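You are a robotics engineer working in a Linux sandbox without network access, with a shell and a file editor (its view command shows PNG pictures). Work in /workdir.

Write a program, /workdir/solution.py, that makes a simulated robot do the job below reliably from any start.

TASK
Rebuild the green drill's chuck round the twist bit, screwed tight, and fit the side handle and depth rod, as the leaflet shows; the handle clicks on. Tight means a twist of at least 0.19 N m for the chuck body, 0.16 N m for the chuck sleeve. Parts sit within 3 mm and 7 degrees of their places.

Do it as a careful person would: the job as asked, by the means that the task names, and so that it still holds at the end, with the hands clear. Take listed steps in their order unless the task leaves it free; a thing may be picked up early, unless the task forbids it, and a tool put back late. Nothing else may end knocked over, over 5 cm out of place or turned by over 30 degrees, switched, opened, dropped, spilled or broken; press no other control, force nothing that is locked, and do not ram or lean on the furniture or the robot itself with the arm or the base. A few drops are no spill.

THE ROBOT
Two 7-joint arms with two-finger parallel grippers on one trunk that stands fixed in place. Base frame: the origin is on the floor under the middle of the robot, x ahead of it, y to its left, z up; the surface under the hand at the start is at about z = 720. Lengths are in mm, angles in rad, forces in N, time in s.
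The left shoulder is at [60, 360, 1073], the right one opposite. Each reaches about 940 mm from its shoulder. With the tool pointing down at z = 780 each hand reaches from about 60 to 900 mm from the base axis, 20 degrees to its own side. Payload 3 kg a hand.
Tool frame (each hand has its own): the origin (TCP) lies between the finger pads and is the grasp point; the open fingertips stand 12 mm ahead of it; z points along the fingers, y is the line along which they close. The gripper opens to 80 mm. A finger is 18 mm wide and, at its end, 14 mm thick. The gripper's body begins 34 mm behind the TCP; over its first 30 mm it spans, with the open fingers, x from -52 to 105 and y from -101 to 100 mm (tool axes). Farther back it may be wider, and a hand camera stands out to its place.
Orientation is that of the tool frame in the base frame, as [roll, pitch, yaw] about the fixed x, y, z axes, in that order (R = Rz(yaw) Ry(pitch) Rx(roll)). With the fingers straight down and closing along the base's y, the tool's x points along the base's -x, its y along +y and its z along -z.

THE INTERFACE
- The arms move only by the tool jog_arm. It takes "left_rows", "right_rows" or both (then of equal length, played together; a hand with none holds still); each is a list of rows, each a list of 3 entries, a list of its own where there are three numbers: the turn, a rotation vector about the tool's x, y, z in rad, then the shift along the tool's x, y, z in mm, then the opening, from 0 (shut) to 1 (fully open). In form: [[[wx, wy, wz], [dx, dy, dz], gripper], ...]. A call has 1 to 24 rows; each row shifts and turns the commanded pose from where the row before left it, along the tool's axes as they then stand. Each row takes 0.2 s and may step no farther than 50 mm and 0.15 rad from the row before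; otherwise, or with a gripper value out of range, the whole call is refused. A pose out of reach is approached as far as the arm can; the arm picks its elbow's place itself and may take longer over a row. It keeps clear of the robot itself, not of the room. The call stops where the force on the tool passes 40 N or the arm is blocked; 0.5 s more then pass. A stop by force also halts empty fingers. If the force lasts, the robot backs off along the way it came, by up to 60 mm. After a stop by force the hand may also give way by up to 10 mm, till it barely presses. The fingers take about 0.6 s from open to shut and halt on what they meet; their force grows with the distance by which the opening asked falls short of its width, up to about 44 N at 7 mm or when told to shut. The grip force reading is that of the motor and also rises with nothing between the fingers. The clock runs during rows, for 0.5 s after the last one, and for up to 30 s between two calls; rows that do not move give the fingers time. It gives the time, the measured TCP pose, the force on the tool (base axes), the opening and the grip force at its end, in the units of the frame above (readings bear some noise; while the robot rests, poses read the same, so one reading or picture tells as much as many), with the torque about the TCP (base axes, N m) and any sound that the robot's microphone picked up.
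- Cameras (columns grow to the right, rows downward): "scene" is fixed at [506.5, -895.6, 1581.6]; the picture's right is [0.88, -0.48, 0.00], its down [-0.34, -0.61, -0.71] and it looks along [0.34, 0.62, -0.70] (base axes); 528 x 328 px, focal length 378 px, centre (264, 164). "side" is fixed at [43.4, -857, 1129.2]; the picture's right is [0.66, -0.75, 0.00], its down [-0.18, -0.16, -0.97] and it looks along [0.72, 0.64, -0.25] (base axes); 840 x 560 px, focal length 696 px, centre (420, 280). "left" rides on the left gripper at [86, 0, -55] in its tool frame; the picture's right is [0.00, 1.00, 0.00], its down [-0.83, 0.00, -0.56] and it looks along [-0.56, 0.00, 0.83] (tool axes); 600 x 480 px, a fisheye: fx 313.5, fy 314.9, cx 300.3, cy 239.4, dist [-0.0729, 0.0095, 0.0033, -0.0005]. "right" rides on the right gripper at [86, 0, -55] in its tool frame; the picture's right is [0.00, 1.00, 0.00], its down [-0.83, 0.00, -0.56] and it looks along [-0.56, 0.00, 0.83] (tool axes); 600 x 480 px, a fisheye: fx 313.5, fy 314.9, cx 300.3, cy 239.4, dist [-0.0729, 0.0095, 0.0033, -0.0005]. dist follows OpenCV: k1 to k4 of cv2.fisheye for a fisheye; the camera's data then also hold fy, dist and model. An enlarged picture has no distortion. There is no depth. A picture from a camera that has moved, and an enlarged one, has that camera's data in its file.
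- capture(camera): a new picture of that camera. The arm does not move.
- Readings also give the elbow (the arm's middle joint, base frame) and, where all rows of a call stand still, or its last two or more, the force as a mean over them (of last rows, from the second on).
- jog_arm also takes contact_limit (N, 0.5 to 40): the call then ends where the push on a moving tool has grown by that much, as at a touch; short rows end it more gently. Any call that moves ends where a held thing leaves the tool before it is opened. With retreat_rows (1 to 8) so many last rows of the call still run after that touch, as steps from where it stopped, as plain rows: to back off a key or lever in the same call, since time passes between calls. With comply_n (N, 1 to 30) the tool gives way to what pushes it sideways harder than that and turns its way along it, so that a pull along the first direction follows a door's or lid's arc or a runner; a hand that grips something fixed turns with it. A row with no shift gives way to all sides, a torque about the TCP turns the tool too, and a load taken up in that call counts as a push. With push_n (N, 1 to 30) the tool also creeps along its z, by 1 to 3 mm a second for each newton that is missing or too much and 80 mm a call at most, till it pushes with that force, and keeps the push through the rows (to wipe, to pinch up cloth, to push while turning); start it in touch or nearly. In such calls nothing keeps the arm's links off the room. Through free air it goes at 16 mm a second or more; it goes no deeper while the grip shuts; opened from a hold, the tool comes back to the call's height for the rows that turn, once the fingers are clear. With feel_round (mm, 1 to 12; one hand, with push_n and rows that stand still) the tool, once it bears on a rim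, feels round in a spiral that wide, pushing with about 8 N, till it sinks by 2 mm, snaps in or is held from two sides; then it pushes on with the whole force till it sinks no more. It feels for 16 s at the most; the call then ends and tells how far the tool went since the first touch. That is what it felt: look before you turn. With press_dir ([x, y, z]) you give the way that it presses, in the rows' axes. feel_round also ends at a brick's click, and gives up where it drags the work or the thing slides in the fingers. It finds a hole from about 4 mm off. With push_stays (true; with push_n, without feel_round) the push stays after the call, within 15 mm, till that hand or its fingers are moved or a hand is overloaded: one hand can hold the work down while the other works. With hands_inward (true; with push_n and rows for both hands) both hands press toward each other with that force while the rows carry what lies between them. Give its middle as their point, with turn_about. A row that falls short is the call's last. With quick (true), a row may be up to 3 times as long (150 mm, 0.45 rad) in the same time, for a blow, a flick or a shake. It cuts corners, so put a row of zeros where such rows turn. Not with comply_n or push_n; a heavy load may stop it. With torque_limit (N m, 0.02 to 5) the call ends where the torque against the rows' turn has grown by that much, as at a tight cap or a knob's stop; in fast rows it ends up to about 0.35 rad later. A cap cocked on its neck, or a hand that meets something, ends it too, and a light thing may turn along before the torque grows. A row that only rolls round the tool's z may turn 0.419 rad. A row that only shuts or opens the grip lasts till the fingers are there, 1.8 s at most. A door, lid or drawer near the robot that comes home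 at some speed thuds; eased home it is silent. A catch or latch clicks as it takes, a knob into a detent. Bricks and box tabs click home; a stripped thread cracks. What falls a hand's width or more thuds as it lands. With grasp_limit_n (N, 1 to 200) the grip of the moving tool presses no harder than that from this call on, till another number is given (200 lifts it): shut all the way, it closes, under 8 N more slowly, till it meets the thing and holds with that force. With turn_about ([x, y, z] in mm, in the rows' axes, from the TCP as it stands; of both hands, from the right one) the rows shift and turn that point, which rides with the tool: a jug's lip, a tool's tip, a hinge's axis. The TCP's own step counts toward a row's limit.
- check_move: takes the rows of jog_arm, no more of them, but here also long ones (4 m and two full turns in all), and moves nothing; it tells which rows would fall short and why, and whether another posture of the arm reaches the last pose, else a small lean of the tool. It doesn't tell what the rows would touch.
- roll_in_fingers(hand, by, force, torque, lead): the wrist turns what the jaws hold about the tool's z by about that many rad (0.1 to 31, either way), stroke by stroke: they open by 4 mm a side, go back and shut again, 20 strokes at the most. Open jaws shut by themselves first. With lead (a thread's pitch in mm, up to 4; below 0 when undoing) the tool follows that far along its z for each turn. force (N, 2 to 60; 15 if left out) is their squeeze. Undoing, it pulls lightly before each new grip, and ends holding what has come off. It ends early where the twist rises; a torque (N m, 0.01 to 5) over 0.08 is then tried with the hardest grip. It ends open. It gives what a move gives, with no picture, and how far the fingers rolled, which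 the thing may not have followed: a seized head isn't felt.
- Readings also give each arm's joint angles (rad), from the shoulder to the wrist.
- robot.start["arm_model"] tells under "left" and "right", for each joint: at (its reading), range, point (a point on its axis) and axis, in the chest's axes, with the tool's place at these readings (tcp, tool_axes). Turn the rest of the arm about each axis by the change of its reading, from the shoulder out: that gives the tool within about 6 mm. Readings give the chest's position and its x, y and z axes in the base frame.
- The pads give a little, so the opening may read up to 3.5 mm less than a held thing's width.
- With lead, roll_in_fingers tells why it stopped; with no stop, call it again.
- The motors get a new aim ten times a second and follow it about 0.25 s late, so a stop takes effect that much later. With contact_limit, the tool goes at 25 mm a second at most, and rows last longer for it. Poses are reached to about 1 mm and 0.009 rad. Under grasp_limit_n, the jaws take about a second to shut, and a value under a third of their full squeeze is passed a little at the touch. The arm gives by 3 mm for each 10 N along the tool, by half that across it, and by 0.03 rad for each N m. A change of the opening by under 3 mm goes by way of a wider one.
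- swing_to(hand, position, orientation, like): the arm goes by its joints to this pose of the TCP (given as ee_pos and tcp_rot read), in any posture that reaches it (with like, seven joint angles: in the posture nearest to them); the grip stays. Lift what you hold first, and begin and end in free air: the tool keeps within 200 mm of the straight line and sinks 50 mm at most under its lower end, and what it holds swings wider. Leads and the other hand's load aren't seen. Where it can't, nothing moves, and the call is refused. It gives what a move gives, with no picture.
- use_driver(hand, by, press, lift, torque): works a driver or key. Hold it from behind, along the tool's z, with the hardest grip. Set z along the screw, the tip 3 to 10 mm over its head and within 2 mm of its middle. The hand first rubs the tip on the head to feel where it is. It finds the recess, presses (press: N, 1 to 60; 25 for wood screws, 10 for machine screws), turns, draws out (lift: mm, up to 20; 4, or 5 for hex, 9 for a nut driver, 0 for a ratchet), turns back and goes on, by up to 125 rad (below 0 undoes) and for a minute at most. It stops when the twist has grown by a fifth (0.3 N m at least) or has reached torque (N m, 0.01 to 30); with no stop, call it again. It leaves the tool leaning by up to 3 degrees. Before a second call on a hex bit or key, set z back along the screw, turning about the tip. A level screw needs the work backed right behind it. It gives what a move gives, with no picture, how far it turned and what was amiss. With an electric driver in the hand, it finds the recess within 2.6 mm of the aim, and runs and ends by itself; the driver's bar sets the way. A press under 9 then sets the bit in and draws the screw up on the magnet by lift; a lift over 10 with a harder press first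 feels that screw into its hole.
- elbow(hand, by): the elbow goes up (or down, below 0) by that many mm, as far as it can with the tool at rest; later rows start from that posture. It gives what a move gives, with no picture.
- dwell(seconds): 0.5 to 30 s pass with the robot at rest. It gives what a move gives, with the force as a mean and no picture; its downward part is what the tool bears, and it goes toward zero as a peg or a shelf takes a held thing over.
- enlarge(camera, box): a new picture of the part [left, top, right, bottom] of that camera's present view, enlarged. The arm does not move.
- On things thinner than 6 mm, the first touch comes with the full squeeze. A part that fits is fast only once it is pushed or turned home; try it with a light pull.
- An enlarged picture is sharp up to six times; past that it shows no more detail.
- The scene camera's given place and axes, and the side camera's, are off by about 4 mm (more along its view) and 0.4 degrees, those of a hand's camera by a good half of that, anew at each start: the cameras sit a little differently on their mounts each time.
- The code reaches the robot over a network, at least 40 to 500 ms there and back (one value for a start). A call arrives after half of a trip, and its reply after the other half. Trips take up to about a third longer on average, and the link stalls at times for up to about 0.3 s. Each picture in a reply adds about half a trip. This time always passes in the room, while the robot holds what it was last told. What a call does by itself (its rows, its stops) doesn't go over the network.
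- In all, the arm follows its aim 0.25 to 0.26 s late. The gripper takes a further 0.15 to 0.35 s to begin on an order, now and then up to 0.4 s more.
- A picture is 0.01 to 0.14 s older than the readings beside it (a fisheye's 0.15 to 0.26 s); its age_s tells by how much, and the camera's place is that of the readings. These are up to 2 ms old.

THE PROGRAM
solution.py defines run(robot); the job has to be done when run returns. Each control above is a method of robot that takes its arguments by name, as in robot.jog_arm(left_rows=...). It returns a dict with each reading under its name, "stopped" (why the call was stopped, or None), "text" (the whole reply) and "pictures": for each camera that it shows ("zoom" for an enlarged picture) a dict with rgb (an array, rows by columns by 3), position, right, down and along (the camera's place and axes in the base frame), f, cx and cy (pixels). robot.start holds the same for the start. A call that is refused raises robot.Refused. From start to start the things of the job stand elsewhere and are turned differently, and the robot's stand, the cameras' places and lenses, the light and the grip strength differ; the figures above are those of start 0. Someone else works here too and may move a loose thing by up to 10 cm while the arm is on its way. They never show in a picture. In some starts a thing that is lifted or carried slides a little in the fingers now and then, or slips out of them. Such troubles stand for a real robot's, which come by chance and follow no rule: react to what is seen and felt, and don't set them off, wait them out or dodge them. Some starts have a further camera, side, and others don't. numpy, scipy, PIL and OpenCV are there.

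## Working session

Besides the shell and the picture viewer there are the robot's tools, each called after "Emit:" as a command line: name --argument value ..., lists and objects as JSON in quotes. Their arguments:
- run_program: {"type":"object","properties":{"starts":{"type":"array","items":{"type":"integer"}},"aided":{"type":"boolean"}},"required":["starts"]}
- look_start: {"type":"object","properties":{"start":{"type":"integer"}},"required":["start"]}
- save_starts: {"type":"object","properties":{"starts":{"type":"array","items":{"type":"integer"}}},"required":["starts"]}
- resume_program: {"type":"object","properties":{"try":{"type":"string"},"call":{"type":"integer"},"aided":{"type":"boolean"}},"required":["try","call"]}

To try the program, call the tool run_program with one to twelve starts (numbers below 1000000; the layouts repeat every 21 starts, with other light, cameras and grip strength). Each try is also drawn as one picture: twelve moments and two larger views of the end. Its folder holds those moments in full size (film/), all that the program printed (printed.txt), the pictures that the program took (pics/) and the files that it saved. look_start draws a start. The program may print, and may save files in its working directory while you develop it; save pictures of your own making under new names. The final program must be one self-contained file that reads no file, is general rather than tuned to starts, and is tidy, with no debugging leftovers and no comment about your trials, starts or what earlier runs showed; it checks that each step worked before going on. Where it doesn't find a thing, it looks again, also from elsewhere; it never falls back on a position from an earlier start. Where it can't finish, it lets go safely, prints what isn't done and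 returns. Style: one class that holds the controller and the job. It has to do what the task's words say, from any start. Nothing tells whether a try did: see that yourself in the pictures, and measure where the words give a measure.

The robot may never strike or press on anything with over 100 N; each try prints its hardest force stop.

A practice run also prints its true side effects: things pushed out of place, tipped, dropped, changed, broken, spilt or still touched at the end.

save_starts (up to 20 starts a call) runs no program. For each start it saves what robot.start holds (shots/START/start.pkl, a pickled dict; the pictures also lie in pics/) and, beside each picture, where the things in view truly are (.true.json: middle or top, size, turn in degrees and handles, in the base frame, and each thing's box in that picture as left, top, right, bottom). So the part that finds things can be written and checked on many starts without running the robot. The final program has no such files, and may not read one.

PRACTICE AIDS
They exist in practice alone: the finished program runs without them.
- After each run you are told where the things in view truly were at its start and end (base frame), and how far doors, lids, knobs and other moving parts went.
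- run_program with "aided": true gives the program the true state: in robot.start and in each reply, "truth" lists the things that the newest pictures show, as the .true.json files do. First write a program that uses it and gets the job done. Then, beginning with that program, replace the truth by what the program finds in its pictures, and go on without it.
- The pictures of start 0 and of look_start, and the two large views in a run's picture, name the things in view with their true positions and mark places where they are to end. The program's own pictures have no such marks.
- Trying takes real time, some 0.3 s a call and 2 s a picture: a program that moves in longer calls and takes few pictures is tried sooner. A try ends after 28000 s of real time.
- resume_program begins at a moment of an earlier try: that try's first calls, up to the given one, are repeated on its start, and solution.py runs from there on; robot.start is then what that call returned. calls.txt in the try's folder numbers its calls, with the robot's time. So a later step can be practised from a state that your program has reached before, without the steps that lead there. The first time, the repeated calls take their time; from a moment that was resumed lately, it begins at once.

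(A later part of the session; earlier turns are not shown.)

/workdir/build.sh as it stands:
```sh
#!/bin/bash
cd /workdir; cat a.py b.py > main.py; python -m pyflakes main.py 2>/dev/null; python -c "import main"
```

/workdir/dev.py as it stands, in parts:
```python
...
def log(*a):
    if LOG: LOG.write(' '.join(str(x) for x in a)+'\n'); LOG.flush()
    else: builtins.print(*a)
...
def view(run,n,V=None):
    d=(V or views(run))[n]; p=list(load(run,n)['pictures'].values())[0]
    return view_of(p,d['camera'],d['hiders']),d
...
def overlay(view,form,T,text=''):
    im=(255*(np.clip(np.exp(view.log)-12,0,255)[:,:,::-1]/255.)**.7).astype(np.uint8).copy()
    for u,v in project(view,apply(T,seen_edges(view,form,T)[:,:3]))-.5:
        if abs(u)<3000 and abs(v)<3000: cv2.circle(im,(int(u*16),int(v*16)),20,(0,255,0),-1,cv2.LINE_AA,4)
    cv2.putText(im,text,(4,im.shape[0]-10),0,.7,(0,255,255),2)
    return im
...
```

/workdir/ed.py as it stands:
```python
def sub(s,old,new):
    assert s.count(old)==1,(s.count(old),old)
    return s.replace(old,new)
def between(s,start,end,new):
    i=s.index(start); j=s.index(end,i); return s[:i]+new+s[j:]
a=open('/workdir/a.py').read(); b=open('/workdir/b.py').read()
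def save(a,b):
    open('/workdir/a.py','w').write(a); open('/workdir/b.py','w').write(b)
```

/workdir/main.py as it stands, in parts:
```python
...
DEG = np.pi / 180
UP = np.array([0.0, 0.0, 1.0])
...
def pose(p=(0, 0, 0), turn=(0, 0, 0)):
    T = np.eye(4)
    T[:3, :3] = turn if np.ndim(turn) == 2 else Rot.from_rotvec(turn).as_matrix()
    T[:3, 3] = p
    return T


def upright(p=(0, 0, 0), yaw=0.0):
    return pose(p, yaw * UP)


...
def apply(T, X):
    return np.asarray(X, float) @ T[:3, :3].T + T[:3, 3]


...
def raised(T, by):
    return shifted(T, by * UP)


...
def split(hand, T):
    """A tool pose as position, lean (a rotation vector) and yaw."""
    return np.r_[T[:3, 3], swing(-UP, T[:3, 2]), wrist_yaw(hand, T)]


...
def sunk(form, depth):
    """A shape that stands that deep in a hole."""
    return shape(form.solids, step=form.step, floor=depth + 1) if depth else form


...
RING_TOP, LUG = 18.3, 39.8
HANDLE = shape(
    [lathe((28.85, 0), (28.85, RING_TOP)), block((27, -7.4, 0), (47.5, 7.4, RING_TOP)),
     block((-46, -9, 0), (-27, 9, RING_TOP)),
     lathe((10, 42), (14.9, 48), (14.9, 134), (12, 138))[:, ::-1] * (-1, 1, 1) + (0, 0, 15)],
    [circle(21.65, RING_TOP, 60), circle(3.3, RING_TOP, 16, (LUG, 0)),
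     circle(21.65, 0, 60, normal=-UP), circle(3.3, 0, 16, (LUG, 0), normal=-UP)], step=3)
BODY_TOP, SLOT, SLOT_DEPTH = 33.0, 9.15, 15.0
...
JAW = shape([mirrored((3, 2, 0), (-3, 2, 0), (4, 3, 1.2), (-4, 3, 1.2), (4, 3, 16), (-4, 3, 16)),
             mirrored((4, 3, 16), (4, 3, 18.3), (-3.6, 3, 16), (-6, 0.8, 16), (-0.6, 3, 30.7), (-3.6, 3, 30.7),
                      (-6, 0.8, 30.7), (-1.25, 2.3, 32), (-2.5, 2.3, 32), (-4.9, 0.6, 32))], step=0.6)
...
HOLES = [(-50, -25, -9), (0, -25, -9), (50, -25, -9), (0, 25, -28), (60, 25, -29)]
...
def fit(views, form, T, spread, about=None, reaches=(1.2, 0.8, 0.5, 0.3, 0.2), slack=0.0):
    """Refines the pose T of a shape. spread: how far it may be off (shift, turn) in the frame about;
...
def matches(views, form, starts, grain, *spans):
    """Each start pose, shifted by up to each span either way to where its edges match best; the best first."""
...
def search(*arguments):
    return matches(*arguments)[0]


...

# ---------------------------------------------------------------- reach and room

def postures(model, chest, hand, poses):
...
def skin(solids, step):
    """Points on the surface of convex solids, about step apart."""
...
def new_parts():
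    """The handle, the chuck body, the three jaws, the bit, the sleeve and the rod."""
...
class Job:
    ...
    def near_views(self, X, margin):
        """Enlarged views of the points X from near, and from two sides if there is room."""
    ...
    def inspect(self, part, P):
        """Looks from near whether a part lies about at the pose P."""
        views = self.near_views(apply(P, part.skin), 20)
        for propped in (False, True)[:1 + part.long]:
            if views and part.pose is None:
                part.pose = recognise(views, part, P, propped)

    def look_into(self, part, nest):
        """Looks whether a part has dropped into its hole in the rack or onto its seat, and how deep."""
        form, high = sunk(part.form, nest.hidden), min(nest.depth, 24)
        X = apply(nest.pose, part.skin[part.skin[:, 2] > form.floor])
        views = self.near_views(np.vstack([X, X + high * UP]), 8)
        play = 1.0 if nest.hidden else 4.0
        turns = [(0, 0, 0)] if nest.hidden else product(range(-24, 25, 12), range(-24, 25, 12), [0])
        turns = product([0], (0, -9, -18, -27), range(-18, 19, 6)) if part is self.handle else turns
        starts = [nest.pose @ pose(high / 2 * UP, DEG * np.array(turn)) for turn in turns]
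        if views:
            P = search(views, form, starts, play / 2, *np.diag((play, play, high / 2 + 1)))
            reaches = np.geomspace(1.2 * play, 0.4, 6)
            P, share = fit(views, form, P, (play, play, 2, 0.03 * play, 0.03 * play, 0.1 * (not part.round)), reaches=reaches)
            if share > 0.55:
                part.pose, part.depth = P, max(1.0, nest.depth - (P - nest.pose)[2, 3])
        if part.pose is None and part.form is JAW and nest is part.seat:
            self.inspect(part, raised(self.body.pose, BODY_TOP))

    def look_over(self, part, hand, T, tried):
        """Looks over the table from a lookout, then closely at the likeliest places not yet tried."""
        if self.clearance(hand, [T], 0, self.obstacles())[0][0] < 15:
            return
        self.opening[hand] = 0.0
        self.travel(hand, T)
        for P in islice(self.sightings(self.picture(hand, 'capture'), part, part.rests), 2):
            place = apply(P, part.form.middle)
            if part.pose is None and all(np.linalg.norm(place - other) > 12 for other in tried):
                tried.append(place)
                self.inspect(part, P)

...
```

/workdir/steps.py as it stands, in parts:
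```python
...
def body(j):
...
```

View /workdir/tmp/m.png

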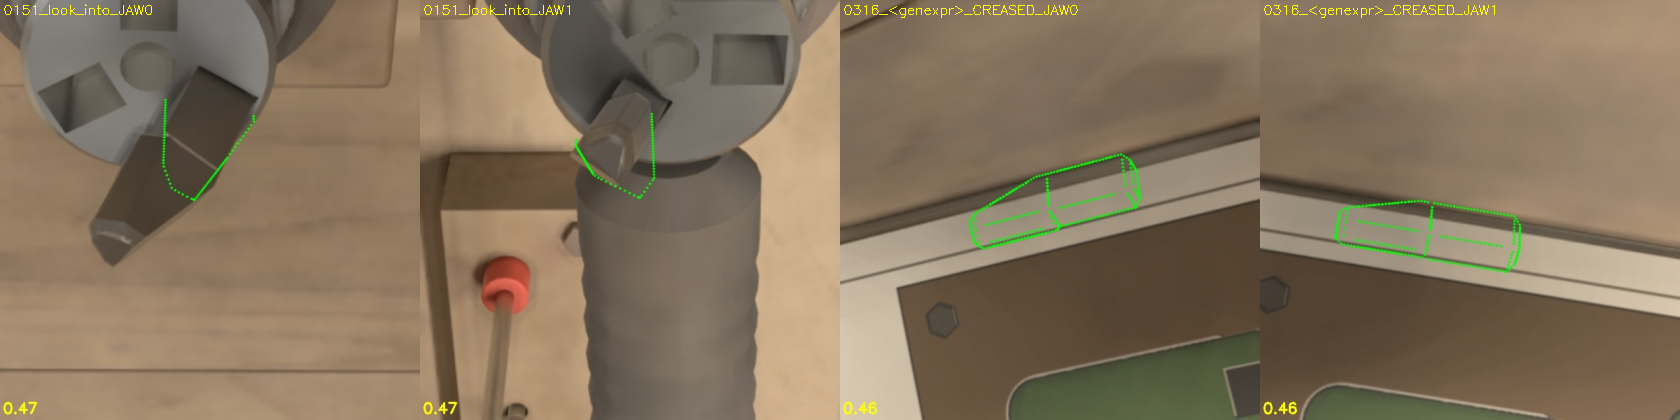

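```bash
cd /workdir; grep -hE 'genexpr> CREASED_JAW' runs/02*/log.txt runs/019*/log.txt | grep -oE 'share=[0-9.]+' | cut -d= -f2 | sort -n | tr '\n' ' '; echo; cat > ed5.py <<'E'
from ed import *
a=sub(a,'''# ---------------------------------------------------------------- reach and room
''','''def nested(views, part, nest):
    """The pose in which near views show a part that has dropped into a nest or sits cocked on its rim, or None."""
    high = min(nest.depth, 24) / 2
    tilts = product(range(-24, 25, 12), range(-24, 25, 12), [0])
    tilts = product([0], (0, -9, -18, -27), range(-18, 19, 6)) if part.form is HANDLE else tilts
    straight = nest.hidden, high, 1.0, [(0, 0, 0)], 0.55
    cocked = (5, nest.hidden - 4, 3.0, tilts, 0.7) if nest.hidden else (0, high, 4.0, tilts, 0.55)
    for hidden, rise, play, turns, least in [straight, cocked][not nest.hidden:]:
        form, starts = sunk(part.form, hidden), [nest.pose @ pose(rise * UP, DEG * np.array(turn)) for turn in turns]
        spread = (play, play, 2, 0.03 * play, 0.03 * play, 0.1 * (not part.round))
        found = matches(views, form, starts, min(play / 2, form.step), *np.diag((play, play, min(high + 1, 4 * hidden or 99))))
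        P, share = max((fit(views, form, P, spread, reaches=np.geomspace(1.2 * play, 0.4, 6)) for P in found[:3]),
                       key=lambda entry: entry[1])
        if share > least:
            return P
    return None


# ---------------------------------------------------------------- reach and room
''')
b=between(b,"    def look_into(self","    def look_over(",'''    def look_into(self, part, nest):
        """Looks whether a part has dropped into its hole in the rack or onto its seat, and how deep."""
        X = apply(nest.pose, part.skin[part.skin[:, 2] > nest.hidden])
        views = self.near_views(np.vstack([X, X + min(nest.depth, 24) * UP]), 10)
        part.pose = nested(views, part, nest) if views else None
        if part.pose is not None:
            part.depth = max(1.0, nest.depth - (part.pose - nest.pose)[2, 3])
        elif part.form is JAW and nest is part.seat:
            self.inspect(part, raised(self.body.pose, BODY_TOP))

''')
save(a,b)
E
python ed5.py; ./build.sh; cat > n1.py <<'E'
# offline test of nested()
from dev import *
import main,re
parts={p.name.split()[1]:p for p in new_parts()}
fit0=main.fit; sh=[]
def fit1(*a,**k):
    r=fit0(*a,**k); sh.append(round(float(r[1]),2)); return r
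main.fit=fit1
def P_of(l):
    p=np.array(l.split('[')[1].split(']')[0].split(),float); return upright(p,float(re.search(r'yaw(-?[\d.]+)',l)[1])*DEG)
for run in sys.argv[1:]:
    run=run.split('/')[-1]; V=views(run); F={}
    for l in open(f'runs/{run}/log.txt'):
        w=l.split()
        if w[:1]!=['fit']: continue
        if w[3] in('NOSE','RACK','FACE'): F[w[3]]=P_of(l)
        if w[2] not in('look_into',): continue
        n=int(w[1]); ns=[]
        for k in range(n,0,-1):
            if k in V:
                if 'look_into' in V[k]['stack'] and 'inspect' not in V[k]['stack'] and n-k<9: ns.append(k)
                else: break
        P=P_of(l); c=P[:3,3]; kind=min(parts,key=lambda k:0 if k.upper()==w[3] else 1); part=parts[kind]; D=F['NOSE']; B=F.get('FACE')
        if w[3]=='X': continue
        if c[2]<800: nests=[Record(pose=F['RACK']@pose(h),hidden=-h[2],depth=-h[2]) for h in HOLES]
        elif kind=='jaw': nests=[Record(pose=B@upright(yaw=k*120*DEG)@pose((SLOT,0,18)),hidden=15,depth=28) for k in range(3)]
        elif kind=='bit': nests=[Record(pose=raised(B,18),hidden=33,depth=32)]
        elif kind=='body': nests=[Record(pose=upright(D[:3,3]+9.3*UP),hidden=0,depth=9)]
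        elif kind=='sleeve': nests=[Record(pose=raised(B,16),hidden=0,depth=90)]
        elif kind=='handle': nests=[Record(pose=D@pose((0,0,-21.6)),hidden=0,depth=38)]
        else: nests=[Record(pose=D@pose((LUG,0,-21.6+RING_TOP-30)),hidden=29,depth=31)]
        nest=min(nests,key=lambda e:np.linalg.norm(e.pose[:2,3]-c[:2])); vs=[view(run,k,V)[0] for k in ns]
        sh.clear(); t0=time.process_time(); R=nested(vs,part,nest); m=apply(nest.pose,part.form.middle)
        tr=[t for t in V[ns[0]]['truth'] or [] if kind in t['name'] and np.linalg.norm((m-t['centre'])[:2])<11 and abs(m[2]-t['centre'][2])<40]
        print(run[1:],n,kind,'rack' if c[2]<800 else 'seat',sh,None if R is None else (apply(R,part.form.middle).round().tolist(),round(np.degrees(np.arccos(min(1,R[2,2]))))),'TRUE',[(t['centre'],t['tilt']) for t in tr],'%.0fs'%(time.process_time()-t0),flush=True)
        if R is not None:
            for i,v in enumerate(vs): cv2.imwrite(f'tmp/n_{run}_{n}_{i}.jpg',overlay(v,part.form,R))
E
(python n1.py runs/019_* runs/02[1-3]_* > tmp/n1.txt 2>&1 & python n1.py runs/02[56]_* > tmp/n2.txt 2>&1; wait); cat tmp/n1.txt tmp/n2.txt | cut -c1-170
```

```text
0.18 0.22 0.24 0.24 0.26 0.27 0.27 0.28 0.32 0.32 0.33 0.36 0.36 0.38 0.38 0.41 0.43 0.46 0.46 0.55 0.56 0.60 0.60 0.64 0.65 0.68 0.69 0.72 0.72 0.73 0.74 0.74 0.74 0.76 0.77 0.80 
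23_start10 206 jaw rack [0.82] ([775.0, 132.0, 760.0], 1) TRUE [([775.0, 132.0, 761.0], 0)] 0s
25_start44 108 body seat [0.89, 0.7, 0.59] ([780.0, -130.0, 965.0], 0) TRUE [([780.0, -130.0, 966.0], 0)] 1s
25_start49 343 bit seat [0.34, 0.49, 0.34, 0.33] None TRUE [] 2s
25_start49 426 bit rack [0.11, 0.25, 0.18, 0.15] None TRUE [] 2s
25_start49 435 bit seat [0.33, 0.38, 0.31, 0.32] None TRUE [] 2s
25_start50 210 jaw seat [0.94] ([775.0, -22.0, 978.0], 1) TRUE [([775.0, -23.0, 978.0], 0)] 0s
25_start57 73 handle seat [0.31, 0.3, 0.32] None TRUE [] 3s
25_start57 162 handle seat [0.29, 0.3, 0.34] None TRUE [] 2s
25_start57 236 body seat [0.61, 0.83, 0.83] ([785.0, -34.0, 968.0], 24) TRUE [([785.0, -34.0, 968.0], 24)] 1s
25_start57 306 body seat [0.76, 0.78, 0.78] ([785.0, -34.0, 967.0], 24) TRUE [([785.0, -34.0, 968.0], 24)] 1s
25_start57 377 body seat [0.66, 0.79, 0.82] ([785.0, -34.0, 968.0], 24) TRUE [([785.0, -34.0, 968.0], 24)] 1s
25_start57 446 body seat [0.79, 0.83, 0.83] ([785.0, -34.0, 967.0], 24) TRUE [([785.0, -34.0, 968.0], 24)] 1s
25_start59 74 handle seat [0.3, 0.38, 0.29] None TRUE [] 4s
25_start59 146 handle seat [0.3, 0.32, 0.39] None TRUE [] 3s
25_start59 224 handle seat [0.29, 0.34, 0.37] None TRUE [] 3s
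25_start59 302 handle seat [0.28, 0.33, 0.35] None TRUE [] 2s
26_start45 219 jaw seat [0.4, 0.61, 0.55, 0.5] None TRUE [] 2s
26_start47 165 jaw seat [0.8] ([788.0, -127.0, 978.0], 2) TRUE [([788.0, -127.0, 978.0], 0)] 0s
26_start47 243 jaw seat [0.5, 0.52, 0.61, 0.45] None TRUE [] 3s
26_start47 445 bit rack [0.09, 0.27, 0.32, 0.2] None TRUE [] 2s
26_start47 453 bit seat [0.16, 0.27, 0.44, 0.27] None TRUE [] 2s
26_start47 568 bit rack [0.1, 0.29, 0.28, 0.2] None TRUE [] 1s
26_start47 576 bit seat [0.19, 0.33, 0.45, 0.23] None TRUE [] 2s
26_start47 680 bit rack [0.1, 0.29, 0.29, 0.15] None TRUE [] 1s
26_start47 687 bit seat [0.17, 0.26, 0.46, 0.27] None TRUE [] 2s
26_start47 800 bit rack [0.08, 0.24, 0.24, 0.22] None TRUE [] 1s
26_start47 807 bit seat [0.17, 0.4, 0.48, 0.24] None TRUE [] 2s
26_start47 934 bit rack [0.1, 0.3, 0.24, 0.2] None TRUE [] 2s
26_start47 941 bit seat [0.22, 0.33, 0.48, 0.24] None TRUE [] 2s
26_start48 151 jaw seat [0.48, 0.74, 0.87, 0.5] ([786.0, -125.0, 986.0], 20) TRUE [([786.0, -127.0, 989.0], 20)] 3s
26_start48 275 jaw rack [0.22, 0.18, 0.25, 0.13] None TRUE [] 2s
26_start48 284 jaw seat [0.49, 0.8, 0.81, 0.69] ([786.0, -125.0, 986.0], 20) TRUE [([786.0, -127.0, 989.0], 20)] 2s
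```

```bash
cd /workdir && wc a.py b.py main.py && cat build.sh && head -c 28000 a.py
```

```text
   739   5354  37777 a.py
   865   5713  47853 b.py
  1604  11067  85630 main.py
  3208  22134 171260 total
#!/bin/bash
cd /workdir; cat a.py b.py > main.py; python -m pyflakes main.py 2>/dev/null; python -c "import main"
"""Rebuilds the drill's chuck round the twist bit and fits the side handle and the depth rod.

Lengths are in mm and angles in rad. A pose is a 4 x 4 matrix; a hold is the pose of a part in the
tool's frame. Things are found as patches in the hand cameras' pictures and measured by fitting
their edges. A part that no hand can take straight to its place is set down and gripped anew.
"""
from functools import partial
from itertools import islice, product
from types import SimpleNamespace as Record

import cv2
import numpy as np
from scipy.sparse.csgraph import shortest_path
from scipy.spatial import ConvexHull, cKDTree
from scipy.spatial.transform import Rotation as Rot

DEG = np.pi / 180
UP = np.array([0.0, 0.0, 1.0])
DOWN = np.diag([-1.0, 1.0, -1.0])
SIDE = {'right': 1, 'left': -1}
TABLE = 720.0
PAD = 3.8                   # the pads' middle along the tool's z
LEAST_ROOM = 3.0            # what the hand keeps from things that it is not to touch


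# ---------------------------------------------------------------- poses

def pose(p=(0, 0, 0), turn=(0, 0, 0)):
    T = np.eye(4)
    T[:3, :3] = turn if np.ndim(turn) == 2 else Rot.from_rotvec(turn).as_matrix()
    T[:3, 3] = p
    return T


def upright(p=(0, 0, 0), yaw=0.0):
    return pose(p, yaw * UP)


def inv(T):
    return np.linalg.inv(T)


def apply(T, X):
    return np.asarray(X, float) @ T[:3, :3].T + T[:3, 3]


def shifted(T, by):
    return pose(by) @ T


def raised(T, by):
    return shifted(T, by * UP)


def turned(T, centre, turn):
    return pose(centre, turn) @ shifted(T, -np.asarray(centre))


def yaw_of(T):
    return np.arctan2(T[1, 0], T[0, 0])


def wrap(a, period=2 * np.pi):
    return (a + period / 2) % period - period / 2


def gap(A, B):
    """The distance and the angle between two poses."""
    return np.linalg.norm(A[:3, 3] - B[:3, 3]), Rot.from_matrix(A[:3, :3].T @ B[:3, :3]).magnitude()


def swing(a, b):
    """The shortest turn from the direction a to the direction b, as a rotation vector."""
    axis = np.cross(a, b)
    size = np.linalg.norm(axis)
    return (axis / size if size > 1e-9 else np.array([0.0, 1.0, 0.0])) * np.arctan2(size, np.dot(a, b))


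def tool_at(p, yaw=0.0, lean=0.0, back=PAD):
    """A tool pose with p between the pads. The camera sits opposite to yaw; the fingers lean toward yaw."""
    R = Rot.from_euler('ZY', [yaw, -lean]).as_matrix() @ DOWN
    return pose(np.asarray(p, float) - back * R[:, 2], R)


def wrist_yaw(hand, T):
    """The yaw of one or more tool poses, within that wrist's range."""
    middle = SIDE[hand] * 62 * DEG
    return middle + wrap(np.arctan2(-T[..., 1, 0] - T[..., 0, 1], T[..., 1, 1] - T[..., 0, 0]) - middle)


def split(hand, T):
    """A tool pose as position, lean (a rotation vector) and yaw."""
    return np.r_[T[:3, 3], swing(-UP, T[:3, 2]), wrist_yaw(hand, T)]


def line(hand, A, B, step, turn, eased=False):
    """The poses after A on the straight way to B; if eased, they close up toward both ends."""
    a = split(hand, A)
    d = split(hand, B) - a
    n = max(np.linalg.norm(d[:3]) / step, (np.linalg.norm(d[3:6]) + abs(d[6])) / turn, 0.1)
    n = int(np.ceil(1.5 * n + 1 if eased else n))
    s = np.arange(1, n + 1) / n
    s = s * s * (3 - 2 * s) if eased else s
    return [pose(v[:3], v[3:6]) @ upright(yaw=v[6]) @ pose(turn=DOWN) for v in a + np.outer(s, d)]


# ---------------------------------------------------------------- shapes
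# A shape has convex solids, whose outline is seen, and marks: edges on its faces. An edge is
# sampled as rows of point, direction and the normal of its face.

def lathe(*profile, at=(0, 0)):
    a = np.arange(48) * np.pi / 24
    return np.vstack([np.c_[at[0] + r * np.cos(a), at[1] + r * np.sin(a), np.full(48, z)] for r, z in profile])


def mirrored(*corners):
    return np.array([(x, s * y, z) for x, y, z in corners for s in (-1, 1)], float)


def block(lo, hi):
    return np.array(list(product(*zip(lo, hi))), float)


def circle(r, z, n, at=(0, 0), flank=False, normal=UP):
    a = (np.arange(n) + 0.5) * 2 * np.pi / n
    out = np.c_[np.cos(a), np.sin(a), np.zeros(n)]
    return np.c_[r * out + (*at, z), np.cross(UP, out), out if flank else np.tile(normal, (n, 1))]


def segment(a, b, n, normal=UP):
    a, b = np.array(a, float), np.array(b, float)
    along = np.linspace(0.15, 0.85, n)[:, None]
    return np.c_[a + along * (b - a), np.tile(np.r_[(b - a) / np.linalg.norm(b - a), normal], (n, 1))]


def polygon(corners, n, normal=UP):
    return np.vstack([segment(a, b, n, normal) for a, b in zip(corners, np.roll(corners, -1, 0))])


def rectangle(lo, hi, z, n, flank=False):
    E = polygon([(lo[0], lo[1], z), (hi[0], lo[1], z), (hi[0], hi[1], z), (lo[0], hi[1], z)], n)
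    return np.c_[E[:, :6], np.cross(E[:, 3:6], UP)] if flank else E


def creases(solid, step):
    hull, found = ConvexHull(solid), []
    for i, k in np.ndindex(hull.neighbors.shape):
        a, b = solid[np.delete(hull.simplices[i], k)]
        n, m = hull.equations[[i, hull.neighbors[i, k]], :3]
        if i < hull.neighbors[i, k] and n @ m < 0.98 and np.linalg.norm(a - b) > 2.5:
            found.append(segment(a, b, int(np.linalg.norm(a - b) / step), n + m))
    return np.vstack(found)


def shape(solids=(), marks=(), step=1.5, floor=-np.inf):
    """step: the spacing of the outline's samples; floor: the height under which it is hidden."""
    marks = np.vstack(marks) if len(marks) else np.zeros((0, 9))
    points = np.vstack([*solids, marks[:, :3]])
    return Record(solids=list(solids), marks=marks, step=step, floor=floor, points=points,
                  middle=(points.min(0) + points.max(0)) / 2, size=np.ptp(points, axis=0).max(),
                  long_axis=np.ptp(points, axis=0).argmax())


def sunk(form, depth):
    """A shape that stands that deep in a hole."""
    return shape(form.solids, step=form.step, floor=depth + 1) if depth else form


def finger_edges(width, side):
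    ends = np.array([[(7.91, 9.6, 10.22), (8.49, 9.41, -4.6)], [(9.04, 8.1, -4.82), (-8.88, 8.1, -4.87)],
                     [(8.51, 0, -4.6), (8.49, 9.41, -4.6)], [(-8.46, -0.11, -4.88), (-8.88, 8.1, -4.87)],
                     [(5.85, -0.21, 12.33), (8.34, 14.18, 10.8)], [(8.34, 14.18, 10.8), (8.21, 14.45, -5.25)]])
    return np.vstack([segment(a, b, 14, (1, 0, 0)) for a, b in (ends + (0, width / 2, 0)) * (1, side, 1)])


def finger_solids(width):
    """The fingers and the near part of the gripper's body, as the hand's camera sees them."""
    w = width / 2
    tip = block((-9.3, w - 0.5, -5.5), (9.3, w + 15, 12.8))
    shank = np.vstack([block((-9.5, w + 7.5, -5), (9.5, w + 17, -5)), block((-12, w + 15, -36), (12, w + 32, -22))])
    return [s * (1, side, 1) for s in (tip, shank) for side in (-1, 1)] + [block((-25, -60, -60), (25, 60, -34))]


def hand_boxes(width):
    """Boxes round the two fingertips, the fingers, the gripper's body, its camera and the wrist, in the tool's frame."""
    w = width / 2
    finger = np.array([[(-8.5, w, -5), (8.5, w + 14.5, 12.3)], [(-9.5, w + 8, -13), (9.5, w + 21, -5)],
                       [(-10, w + 10, -34), (10, w + 27, -13)]])
    rest = [[(-25, -103, -112), (25, 103, -34)], [(-30, -70, -112), (30, 70, -60)],
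            [(-15, 40, -130), (15, 103, -112)], [(-52, -22, -90), (-25, 22, -46)],
            [(72, -16, -90), (96, 16, -49.5)], [(96, -16, -90), (111, 16, -64)], [(25, -10, -108), (74, 10, -70)],
            [(0, -70, -152), (55, -20, -108)], [(25, -92, -152), (80, -45, -108)], [(-47, -24, -280), (47, 24, -108)],
            [(-24, -47, -280), (24, 47, -108)], [(-37, -37, -280), (37, 37, -108)]]
    return np.array([np.sort(box * (1, side, 1), 0) for box in finger for side in (-1, 1)] + rest)


# The drill's frame lies on top of its collar, with x along the pistol grip.
NOSE_HEIGHT = 220.0
LANE, TABLE_EDGE = -125.0, -250.0       # along the drill's y: the open strip in front of it, and where the table ends
NOSE = shape(marks=[circle(4.9, 16.9, 24), circle(8.9, 3.85, 30, flank=True), circle(8.9, 0, 24, flank=True),
                    circle(19.55, 0, 60, flank=True), circle(21.4, -1.8, 60, flank=True),
                    circle(21.4, -21.9, 60, flank=True), circle(26.9, -21.9, 50, flank=True)])
PLATE = block((-71, -58, -220), (188, 73, -204))
PLATE_SCREWS = [(175, -45), (-56, -45), (175, 59), (-56, 59)]
DRILL = shape(marks=[np.delete(rectangle(PLATE[0], PLATE[-1], -204, 24), np.s_[48:72], 0), NOSE.marks[::3],
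                     *[circle(5, -203, 10, at) for at in PLATE_SCREWS[:3]]])
DRILL_BULK = [lathe((9, 0), (5, 17)), lathe((27, -22), (21.4, 0)),
              lathe((28, -22), (38, -60), (42, -85), (42, -204)), block((30, -24, -204), (160, 24, -135)),
              block((-45, 33, -204), (45, 60, -60)), block((65, 20, -204), (180, 72, -160))]

# The leaflet's frame lies in the middle of its lower edge, with y toward its back.
PAGE = np.array([(-210, 0, 0), (210, 0, 0), (210, 134, 265), (-210, 134, 265)], float)
LEAFLET = shape(marks=[polygon(PAGE, 30, (0, -0.89, 0.45))])
LEAFLET_BULK = np.vstack([PAGE, PAGE[:2] + (0, 193, 0)])

# Each part's frame lies in the middle of its foot (the handle's: under its ring, x toward the lug).
RING_TOP, LUG = 18.3, 39.8
HANDLE = shape(
    [lathe((28.85, 0), (28.85, RING_TOP)), block((27, -7.4, 0), (47.5, 7.4, RING_TOP)),
     block((-46, -9, 0), (-27, 9, RING_TOP)),
     lathe((10, 42), (14.9, 48), (14.9, 134), (12, 138))[:, ::-1] * (-1, 1, 1) + (0, 0, 15)],
    [circle(21.65, RING_TOP, 60), circle(3.3, RING_TOP, 16, (LUG, 0)),
     circle(21.65, 0, 60, normal=-UP), circle(3.3, 0, 16, (LUG, 0), normal=-UP)], step=3)

BODY_TOP, SLOT, SLOT_DEPTH = 33.0, 9.15, 15.0
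SLOTS = [rectangle((4.86, -3.3), (13.44, 3.3), BODY_TOP, 7) @ np.kron(np.eye(3), upright(yaw=k * 120 * DEG)[:3, :3])
         for k in range(3)]
FACE = shape(marks=[circle(3.3, BODY_TOP, 20), circle(14.3, BODY_TOP, 36), *SLOTS])
BODY = shape([lathe((18.4, 0), (19.4, 1), (19.4, 8)), lathe((15.2, 8), (15.2, 32), (14.3, BODY_TOP))],
             [FACE.marks[:56]], step=2)

SLEEVE = shape([lathe((20.5, 0), (21.3, 1.5), (21.3, 21), (14.06, 36))],
               [circle(10.67, 36, 40), circle(14.06, 36, 40)], step=2)

JAW = shape([mirrored((3, 2, 0), (-3, 2, 0), (4, 3, 1.2), (-4, 3, 1.2), (4, 3, 16), (-4, 3, 16)),
             mirrored((4, 3, 16), (4, 3, 18.3), (-3.6, 3, 16), (-6, 0.8, 16), (-0.6, 3, 30.7), (-3.6, 3, 30.7),
                      (-6, 0.8, 30.7), (-1.25, 2.3, 32), (-2.5, 2.3, 32), (-4.9, 0.6, 32))], step=0.6)
CREASED_JAW = shape(JAW.solids, [creases(solid, 0.9) for solid in JAW.solids], JAW.step)

FLUTED = 0.05               # the least flicker of brightness along the bit's flutes
BIT = shape([lathe((2.6, 0), (2.87, 0.5), (2.87, 91), (0.3, 93))], step=1.2)
ROD = shape([lathe((2.6, 0), (2.96, 0.5), (2.96, 124.5), (2.6, 125)), lathe((7.5, 30), (7.5, 42))], step=1.2)

# The rack's frame lies in the middle of its top, with x along the rows of holes.
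RACK_HEIGHT = 34.0
RACK_BULK = block((-85, -45, -RACK_HEIGHT), (85, 45, 0))
HOLES = [(-50, -25, -9), (0, -25, -9), (50, -25, -9), (0, 25, -28), (60, 25, -29)]
RACK_SCREWS = [(75, 0), (-75, 0)]
BURR = lathe((3, 0), (3, 32), at=(-60, 25))
RACK = shape([solid + hole for form, hole in zip((JAW, JAW, JAW, BIT, ROD), HOLES) for solid in form.solids],
             [rectangle(RACK_BULK[0], RACK_BULK[-1], 0, 24), rectangle(RACK_BULK[0], RACK_BULK[-1], -RACK_HEIGHT, 20, True),
              *[circle(4.5, 1, 10, at) for at in RACK_SCREWS]], step=4, floor=1)


def edges(form, eye, hiders=()):
    """The edges of a shape that are seen from eye: rows of point and direction."""
    look = form.middle - eye
    look /= np.linalg.norm(look)
    right = np.cross(look, (0.31, 0.52, 0.79))
    right /= np.linalg.norm(right)
    plane = np.c_[right, np.cross(look, right)]

    def flat(X):
        return (X - eye) @ plane / np.maximum((X - eye) @ look, 1)[:, None]

    def outside(E, hull):
        return (flat(E[:, :3]) @ hull.equations[:, :2].T + hull.equations[:, 2]).max(1) > 1e-3

    hulls = [ConvexHull(flat(s)) for s in form.solids]
    found = [form.marks[((eye - form.marks[:, :3]) * form.marks[:, 6:]).sum(1) > 0, :6]]
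    for solid, hull in zip(form.solids, hulls):
        corner = solid[hull.vertices]
        side = np.roll(corner, -1, 0) - corner
        length = np.linalg.norm(side, axis=1)
        s = np.arange(form.step / 2, length.sum(), form.step)
        i = np.searchsorted(np.cumsum(length), s)
        along = side[i] / length[i, None]
        E = np.c_[corner[i] + along * (s - np.cumsum(length)[i] + length[i])[:, None], along]
        for other in hulls:
            if other is not hull:
                E = E[outside(E, other)]
        found.append(E[E[:, 2] > form.floor])
    E = np.vstack(found)
    for solid in hiders:
        E = E[outside(E, ConvexHull(flat(solid)))]
    return E


# ---------------------------------------------------------------- fitting shapes to pictures

def view_of(picture, camera, hiders=()):
    """A picture with its lens, its camera's pose and the solids that may hide a part of it."""
    return Record(log=cv2.GaussianBlur(np.log(picture['rgb'].astype(np.float32) + 12), (0, 0), 1), camera=camera,
                  f=(picture['f'], picture.get('fy') or picture['f']), dist=picture.get('dist'),
                  centre=(picture['cx'], picture['cy']), hiders=list(hiders), maps={})


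def pixels(view, x, y, z):
    """The column and the row of points that are given in the camera's frame."""
    scale = 1 / np.maximum(z, 1)
    if view.dist is not None:
        r = np.hypot(x, y) * scale + 1e-9
        scale = scale * np.arctan(r) * np.polyval([*view.dist[::-1], 1], np.arctan(r) ** 2) / r
    return x * scale * view.f[0] + view.centre[0], y * scale * view.f[1] + view.centre[1]


def project(view, X):
    return np.stack(pixels(view, *np.moveaxis(apply(inv(view.camera), X), -1, 0)), -1)


def seen_edges(view, form, T):
    hiders = [apply(inv(T), s) for s in view.hiders]
    return edges(form, apply(inv(T), view.camera[:3, 3]), hiders)


def in_picture(view, E, T):
    """Where edges lie in a picture, their normals, and which of them are inside it."""
    uv = project(view, apply(T, E[:, :3]))
    along = project(view, apply(T, E[:, :3] + 0.05 * E[:, 3:])) - uv
    along /= np.linalg.norm(along, axis=1, keepdims=True) + 1e-12
    inside = ((uv > 4) & (uv < np.array(view.log.shape[1::-1]) - 4)).all(1)
    return uv, along[:, ::-1] * (1, -1), inside


def scale_at(view, form, T):
    return view.f[0] / np.linalg.norm(apply(T, form.middle) - view.camera[:3, 3])


def nearest_edges(view, uv, normal, reach):
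    """The offset along each normal to the best edge within reach pixels, and that edge's strength."""
    s = np.arange(-int(reach) - 2, int(reach) + 3.0)
    across = np.linspace(-3, 3, 5)[:, None] * (normal[:, None, None, ::-1] * (1, -1))
    at = (uv[:, None, None] + s[:, None, None] * normal[:, None, None] + across - 0.5).astype(np.float32)
    at = at.reshape(len(uv), -1, 2)
    colour = cv2.remap(view.log, at[..., 0], at[..., 1], cv2.INTER_LINEAR, borderMode=cv2.BORDER_REPLICATE)
    colour = colour.reshape(len(uv), len(s), 5, 3).mean(2)
    slope = np.linalg.norm(colour[:, 2:] - colour[:, :-2], axis=2)
    before, here, after = slope[:, :-2], slope[:, 1:-1], slope[:, 2:]
    merit = ((here >= before) & (here >= after)) * np.minimum(here, 0.25) * np.exp(-1.4 * (s[2:-2] / reach) ** 2)
    best = np.arange(len(uv)), merit.argmax(1)
    a, b, c = before[best], here[best], after[best]
    offset = s[2:-2][best[1]] + np.clip(0.5 * (a - c) / (a - 2 * b + c - 1e-9), -0.5, 0.5)
    return offset, (merit[best] > 0) * np.clip((b - 0.02) / 0.06, 0, 1)


def fit(views, form, T, spread, about=None, reaches=(1.2, 0.8, 0.5, 0.3, 0.2), slack=0.0):
    """Refines the pose T of a shape. spread: how far it may be off (shift, turn) in the frame about;
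    slack: by how much each view may show it thicker or thinner than it is.

    Returns the pose and the share of the shape's edges that the pictures bear out."""
    about = upright(apply(T, form.middle)) if about is None else about
    spread = np.asarray(spread, float)

    def placed(x):
        return about @ pose(*(x * spread).reshape(2, 3)) @ inv(about) @ T

    x, share, unit = np.zeros(6), 0.0, np.eye(6 + len(views))
    for reach in reaches:
        found = []
        for view, own in zip(views, unit[6:, 6:]):
            E = seen_edges(view, form, placed(x))
            uv, normal, inside = in_picture(view, E, placed(x))
            if inside.sum() >= 8:
                E, uv, normal, scale = E[inside], uv[inside], normal[inside], scale_at(view, form, T)
                moved = [project(view, apply(placed(x + 1e-3 * e), E[:, :3])) - uv for e in np.eye(6)]
                slopes = np.c_[1e3 * (moved * normal).sum(2).T, np.tile(slack * scale * own, (len(E), 1))]
                far = max(3.0, reach * scale)
                found.append((slopes, *nearest_edges(view, uv, normal, far), np.full(len(E), far)))
        if not found:
            return T, 0.0
        J, miss, weight, size = map(np.concatenate, zip(*found))
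        step = np.zeros(len(unit))
        for _ in range(12):
            w = 0.3 * weight / (1 + (4 * (miss - J @ step) / size) ** 2) ** 1.5
            step = np.linalg.solve(J.T @ (J * w[:, None]) + unit, J.T @ (w * miss) - x @ unit[:6])
        x = x + step[:6]
        share = np.mean(np.minimum(2 * weight, 1) * (abs(miss - J @ step) < 0.6 * size))
    return placed(x), share


def edge_maps(view, blur):
    """How clear an edge each pixel of a blurred picture shows, for each of 12 directions; the rim reads 0."""
    if blur not in view.maps:
        soft = cv2.GaussianBlur(view.log, (0, 0), blur) * blur
        x, y = cv2.Sobel(soft, -1, 1, 0), cv2.Sobel(soft, -1, 0, 1)
        products = np.stack([np.einsum('uvc,uvc->uv', *pair) for pair in ((x, x), (x, y), (y, y))])
        products[:, [0, -1]] = products[:, :, [0, -1]] = 0
        c, s = np.cos(np.arange(12) * np.pi / 12), np.sin(np.arange(12) * np.pi / 12)
        view.maps[blur] = np.tanh(abs(np.tensordot(np.float32(np.c_[c * c, 2 * c * s, s * s]), products, 1)) ** 0.5)
    return view.maps[blur]


def matches(views, form, starts, grain, *spans):
    """Each start pose, shifted by up to each span either way to where its edges match best; the best first."""
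    shifts = np.zeros((1, 3))
    for span in np.array(spans, float):
        n = int(np.ceil(np.linalg.norm(span) / grain))
        shifts = (shifts[:, None] + np.linspace(-1, 1, 2 * n + 1)[:, None] * span).reshape(-1, 3)
    merit = np.zeros((len(starts), len(shifts)))
    for view in views:
        maps = edge_maps(view, max(1, round(0.6 * grain * scale_at(view, form, starts[0]))))
        moves = np.float32(shifts @ view.camera[:3, :3]).T[..., None]
        for i, T in enumerate(starts):
            E = seen_edges(view, form, T)
            E = E[in_picture(view, E, T)[2]]
            if len(E) < 8:
                continue
            E = E[::1 + len(E) // 150]
            direction = np.round(np.arctan2(*in_picture(view, E, T)[1].T[::-1]) * 12 / np.pi).astype(int) % 12
            u, v = pixels(view, *(np.float32(apply(inv(view.camera) @ T, E[:, :3])).T[:, None] + moves))
            merit[i] += maps.take(np.ravel_multi_index((direction, v.astype(int), u.astype(int)), maps.shape, 'clip')).mean(1)
    return [shifted(starts[i], shifts[merit[i].argmax()]) for i in np.argsort(-merit.max(1))]


def search(*arguments):
    return matches(*arguments)[0]


def yawed(form, T, degrees):
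    """The pose T turned about the upright through the shape's middle by each of the angles."""
    return [turned(T, apply(T, form.middle), a * DEG * UP) for a in degrees]


def search_level(views, form, T, grain, span, yaws=(0,)):
    """Searches round the pose T in its level plane."""
    return search(views, form, yawed(form, T, yaws), grain, (span, 0, 0), (0, span, 0))


def refit_hold(views, part, T, hold):
    """The hold of a part in the tool at T as the views show it; it may have slid and swung between the pads."""
    down = T[:3, 1] * T[2, 1] - UP
    down /= np.linalg.norm(down)
    pads = pose(apply(T, (0, 0, PAD)), np.c_[np.cross(T[:3, 1], down), T[:3, 1], down])
    grain, thin = max(0.5, part.form.step / 2), part.long and part.round
    notch = 3 * grain / np.linalg.norm(apply(hold, part.skin), axis=1).max()
    views = [view for view in views if not thin or np.linalg.norm((inv(T @ hold) @ view.camera)[:2, 3]) > 30]
    best, slid = (0.45, T @ hold), range(-8, 21, 4)
    for slides, turn, enough in (([0], 0, 0.9), (slid, 6 * DEG, 0.7), (slid, 24 * DEG, 0))[int(thin):]:
        turns = notch * np.arange(-round(turn / notch), round(turn / notch) + 1)
        for by in slides:
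            starts = [shifted(turned(T @ hold, pads[:3, 3], a * T[:3, 1]), by * down) for a in turns]
            P = search(views, part.form, starts, grain, (0.5 + thin + 3 * turn) * pads[:3, 0], 1.8 * down)
            P, share = fit(views, part.form, P, (0.5, 0.4, 3, 0.03, 0.02 if thin else 0.04, 0.03), pads, slack=0.2 * thin)
            best = max(best, (share - 0.003 * abs(by) - turn / 4, P), key=lambda entry: entry[0])
        if best[0] > enough:
            break
    return inv(T) @ best[1]


# ---------------------------------------------------------------- finding things on the table

CELL = 2.0
CHART = np.stack(np.meshgrid(np.arange(500, 1000, CELL), np.arange(-680, 540, CELL), [0.0], indexing='ij'), -1)[:, :, 0]


def chart(view, z, bulk=()):
    """A wide view redrawn on the heights z, as the colour's departure from the wood's; nan where hidden."""
    free = np.zeros(view.log.shape[:2], np.uint8)
    cv2.circle(free, tuple(int(c) for c in view.centre), int(0.98 * view.f[0]), 1, -1)
    free[int(0.85 * len(free)):] = 0
    for solid in (*view.hiders, *bulk):
        cv2.fillConvexPoly(free, cv2.convexHull(project(view, solid).astype(np.int32)), 0)
    uv = (project(view, CHART + np.multiply.outer(z, UP)) - 0.5).astype(np.float32)
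    colour = cv2.remap(view.log, uv, None, cv2.INTER_LINEAR)
    colour[cv2.remap(free, uv, None, cv2.INTER_NEAREST) == 0] = np.nan
    return colour - np.nanmedian(colour[20:170], (0, 1))


def strongest(views, z, tint, size):
    """The place on the level z that is most strongly tinted over about size mm."""
    level = sum(np.clip(np.nan_to_num(chart(view, z) @ tint), 0, 0.5) for view in views)
    level = cv2.GaussianBlur(level, (0, 0), size / CELL)
    return CHART[np.unravel_index(level.argmax(), level.shape)] + z * UP


def unlike_wood(colour, shade=0.0):
    """How surely a colour, given as its departure from the wood's, is that of steel or black plastic."""
    grey = colour[..., 2] - colour[..., 0]
    return np.clip(np.maximum((grey - 0.05) / 0.1, (3 * grey - colour.mean(-1) - shade - 0.25) / 0.4), 0, 1)


def patches(view, form, starts, bulk, ground):
    """Poses in which a part would cover a dark or grey patch of a wide view, with their scores.

    ground: for each cell of the chart, how far over the table a part would lie there; nan where it can't."""
    found, charts = [], {}
    for T in starts:
        middle = apply(T, form.middle)
        z = round(middle[2])
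        if z not in charts:
            colour = chart(view, z + np.nan_to_num(ground), bulk)
            colour[np.isnan(ground)] = np.nan
            shade = cv2.medianBlur(np.clip(128 - 100 * np.nan_to_num(colour.mean(2)), 0, 255).astype(np.uint8), 61)
            charts[z] = np.nan_to_num(unlike_wood(colour, (shade - 128.0) / 100), nan=0.2).astype(np.float32)
        half = int(np.linalg.norm(np.ptp(form.points, axis=0)) / 2 / CELL) + 10
        stamp = np.zeros((2 * half + 1,) * 2, np.uint8)
        for solid in form.solids:
            corners = np.round((apply(T, solid) - middle)[:, 1::-1] / CELL + half).astype(np.int32)
            cv2.fillConvexPoly(stamp, cv2.convexHull(corners), 1)
        away = cv2.distanceTransform(1 - stamp, cv2.DIST_L2, 3) * CELL
        border = (away > 3 + 0.15 * (z - TABLE)) & (away < 12 + 0.3 * (z - TABLE))
        score = cv2.filter2D(charts[z], -1, stamp / stamp.sum() - border / border.sum()) * ~np.isnan(ground)
        for i, k in np.argwhere((score > 0.25) & (score == cv2.dilate(score, np.ones((15, 15))))):
            found.append((score[i, k], shifted(T, CHART[i, k] - middle * (1, 1, 0) + ground[i, k] * UP)))
    return found


def colours(views, X):
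    """The departure from each view's usual colour at the points X."""
    return np.array([cv2.remap(view.log, np.float32(project(view, X)[None] - 0.5), None, cv2.INTER_LINEAR,
                               borderMode=cv2.BORDER_REPLICATE)[0] - np.median(view.log[::8, ::8], (0, 1)) for view in views])


def flicker(views, P, z):
    """How much the brightness changes along the bit at the pose P, from the height z on."""
    shade = colours(views, apply(P, np.outer(np.arange(z, z + 28, 0.5), UP))).mean(2)
    return np.median(abs(shade[:, 4:] - shade[:, :-4]))


def recognise(views, part, guess, propped):
    """The pose in which near views show a part that lies about like the guess, or None.

    It lies in one of its ways to rest or, if propped, with an end on something."""
    form = CREASED_JAW if part.form is JAW else part.form
    ground, tilt = apply(guess, form.points)[:, 2].min(), 0.15 * propped
    rests = [resting(form, rest[2, :3] + slope * rest[0, :3])
             for rest in part.rests for slope in ((-0.36, -0.18, 0.18, 0.36) if propped else [0])]
    for notches, grain, span, swerve in ((1, 2, 16, 0.26), (1 / 3, 0.6, 2.4, 0.085))[:2 - propped]:
        place = (*apply(guess, form.middle)[:2], ground - TABLE)
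        starts = [P for rest in rests for P in yawed(form, shifted(rest, place), headings(part, rest, notches))
                  if not part.long or abs(np.cross(P[:3, form.long_axis], guess[:3, form.long_axis])[2]) < swerve]
        found = matches(views, form, starts, grain, (span, 0, 0), (0, span, 0))
        guess = found[0]
    spread, reaches = (2, 2, 0.3 + 20 * tilt, tilt, tilt, 0.1), (5, 3.5, 2) * propped + (1.2, 0.8, 0.5, 0.3, 0.3)
    P, share = max((fit(views, form, P, spread, reaches=reaches) for P in found[:1 + 3 * propped]), key=lambda entry: entry[1])
    P = P if propped else raised(P, (guess - P)[2, 3])
    if share < (0.7 if form is HANDLE else 0.45 + tilt):
        return None
    if form is ROD:
        return P if (colours(views, apply(P, np.outer((33, 36, 39), UP))) @ (1, -1, 0)).mean() > 0.3 else None
    if ground < TABLE + 2 * RACK_HEIGHT and unlike_wood(colours(views, apply(P, part.skin))).mean() < 0.5:
        return None
    if form is BIT:
        foot, tip = flicker(views, P, 4), flicker(views, P, 60)
        return None if max(foot, tip) < FLUTED else P @ pose((0, 0, BIT.size), (np.pi, 0, 0)) if foot > tip else P
    return P


def nested(views, part, nest):
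    """The pose in which near views show a part that has dropped into a nest or sits cocked on its rim, or None."""
    high = min(nest.depth, 24) / 2
    tilts = product(range(-24, 25, 12), range(-24, 25, 12), [0])
    tilts = product([0], (0, -9, -18, -27), range(-18, 19, 6)) if part.form is HANDLE else tilts
    straight = nest.hidden, high, 1.0, [(0, 0, 0)], 0.55
    cocked = (5, nest.hidden - 4, 3.0, tilts, 0.7) if nest.hidden else (0, high, 4.0, tilts, 0.55)
    for hidden, rise, play, turns, least in [straight, cocked][not nest.hidden:]:
        form, starts = sunk(part.form, hidden), [nest.pose @ pose(rise * UP, DEG * np.array(turn)) for turn in turns]
        spread = (play, play, 2, 0.03 * play, 0.03 * play, 0.1 * (not part.round))
        found = matches(views, form, starts, min(play / 2, form.step), *np.diag((play, play, min(high + 1, 4 * hidden or 99))))
        P, share = max((fit(views, form, P, spread, reaches=np.geomspace(1.2 * play, 0.4, 6)) for P in found[:3]),
                       key=lambda entry: entry[1])
        if share > least:
            return P
```

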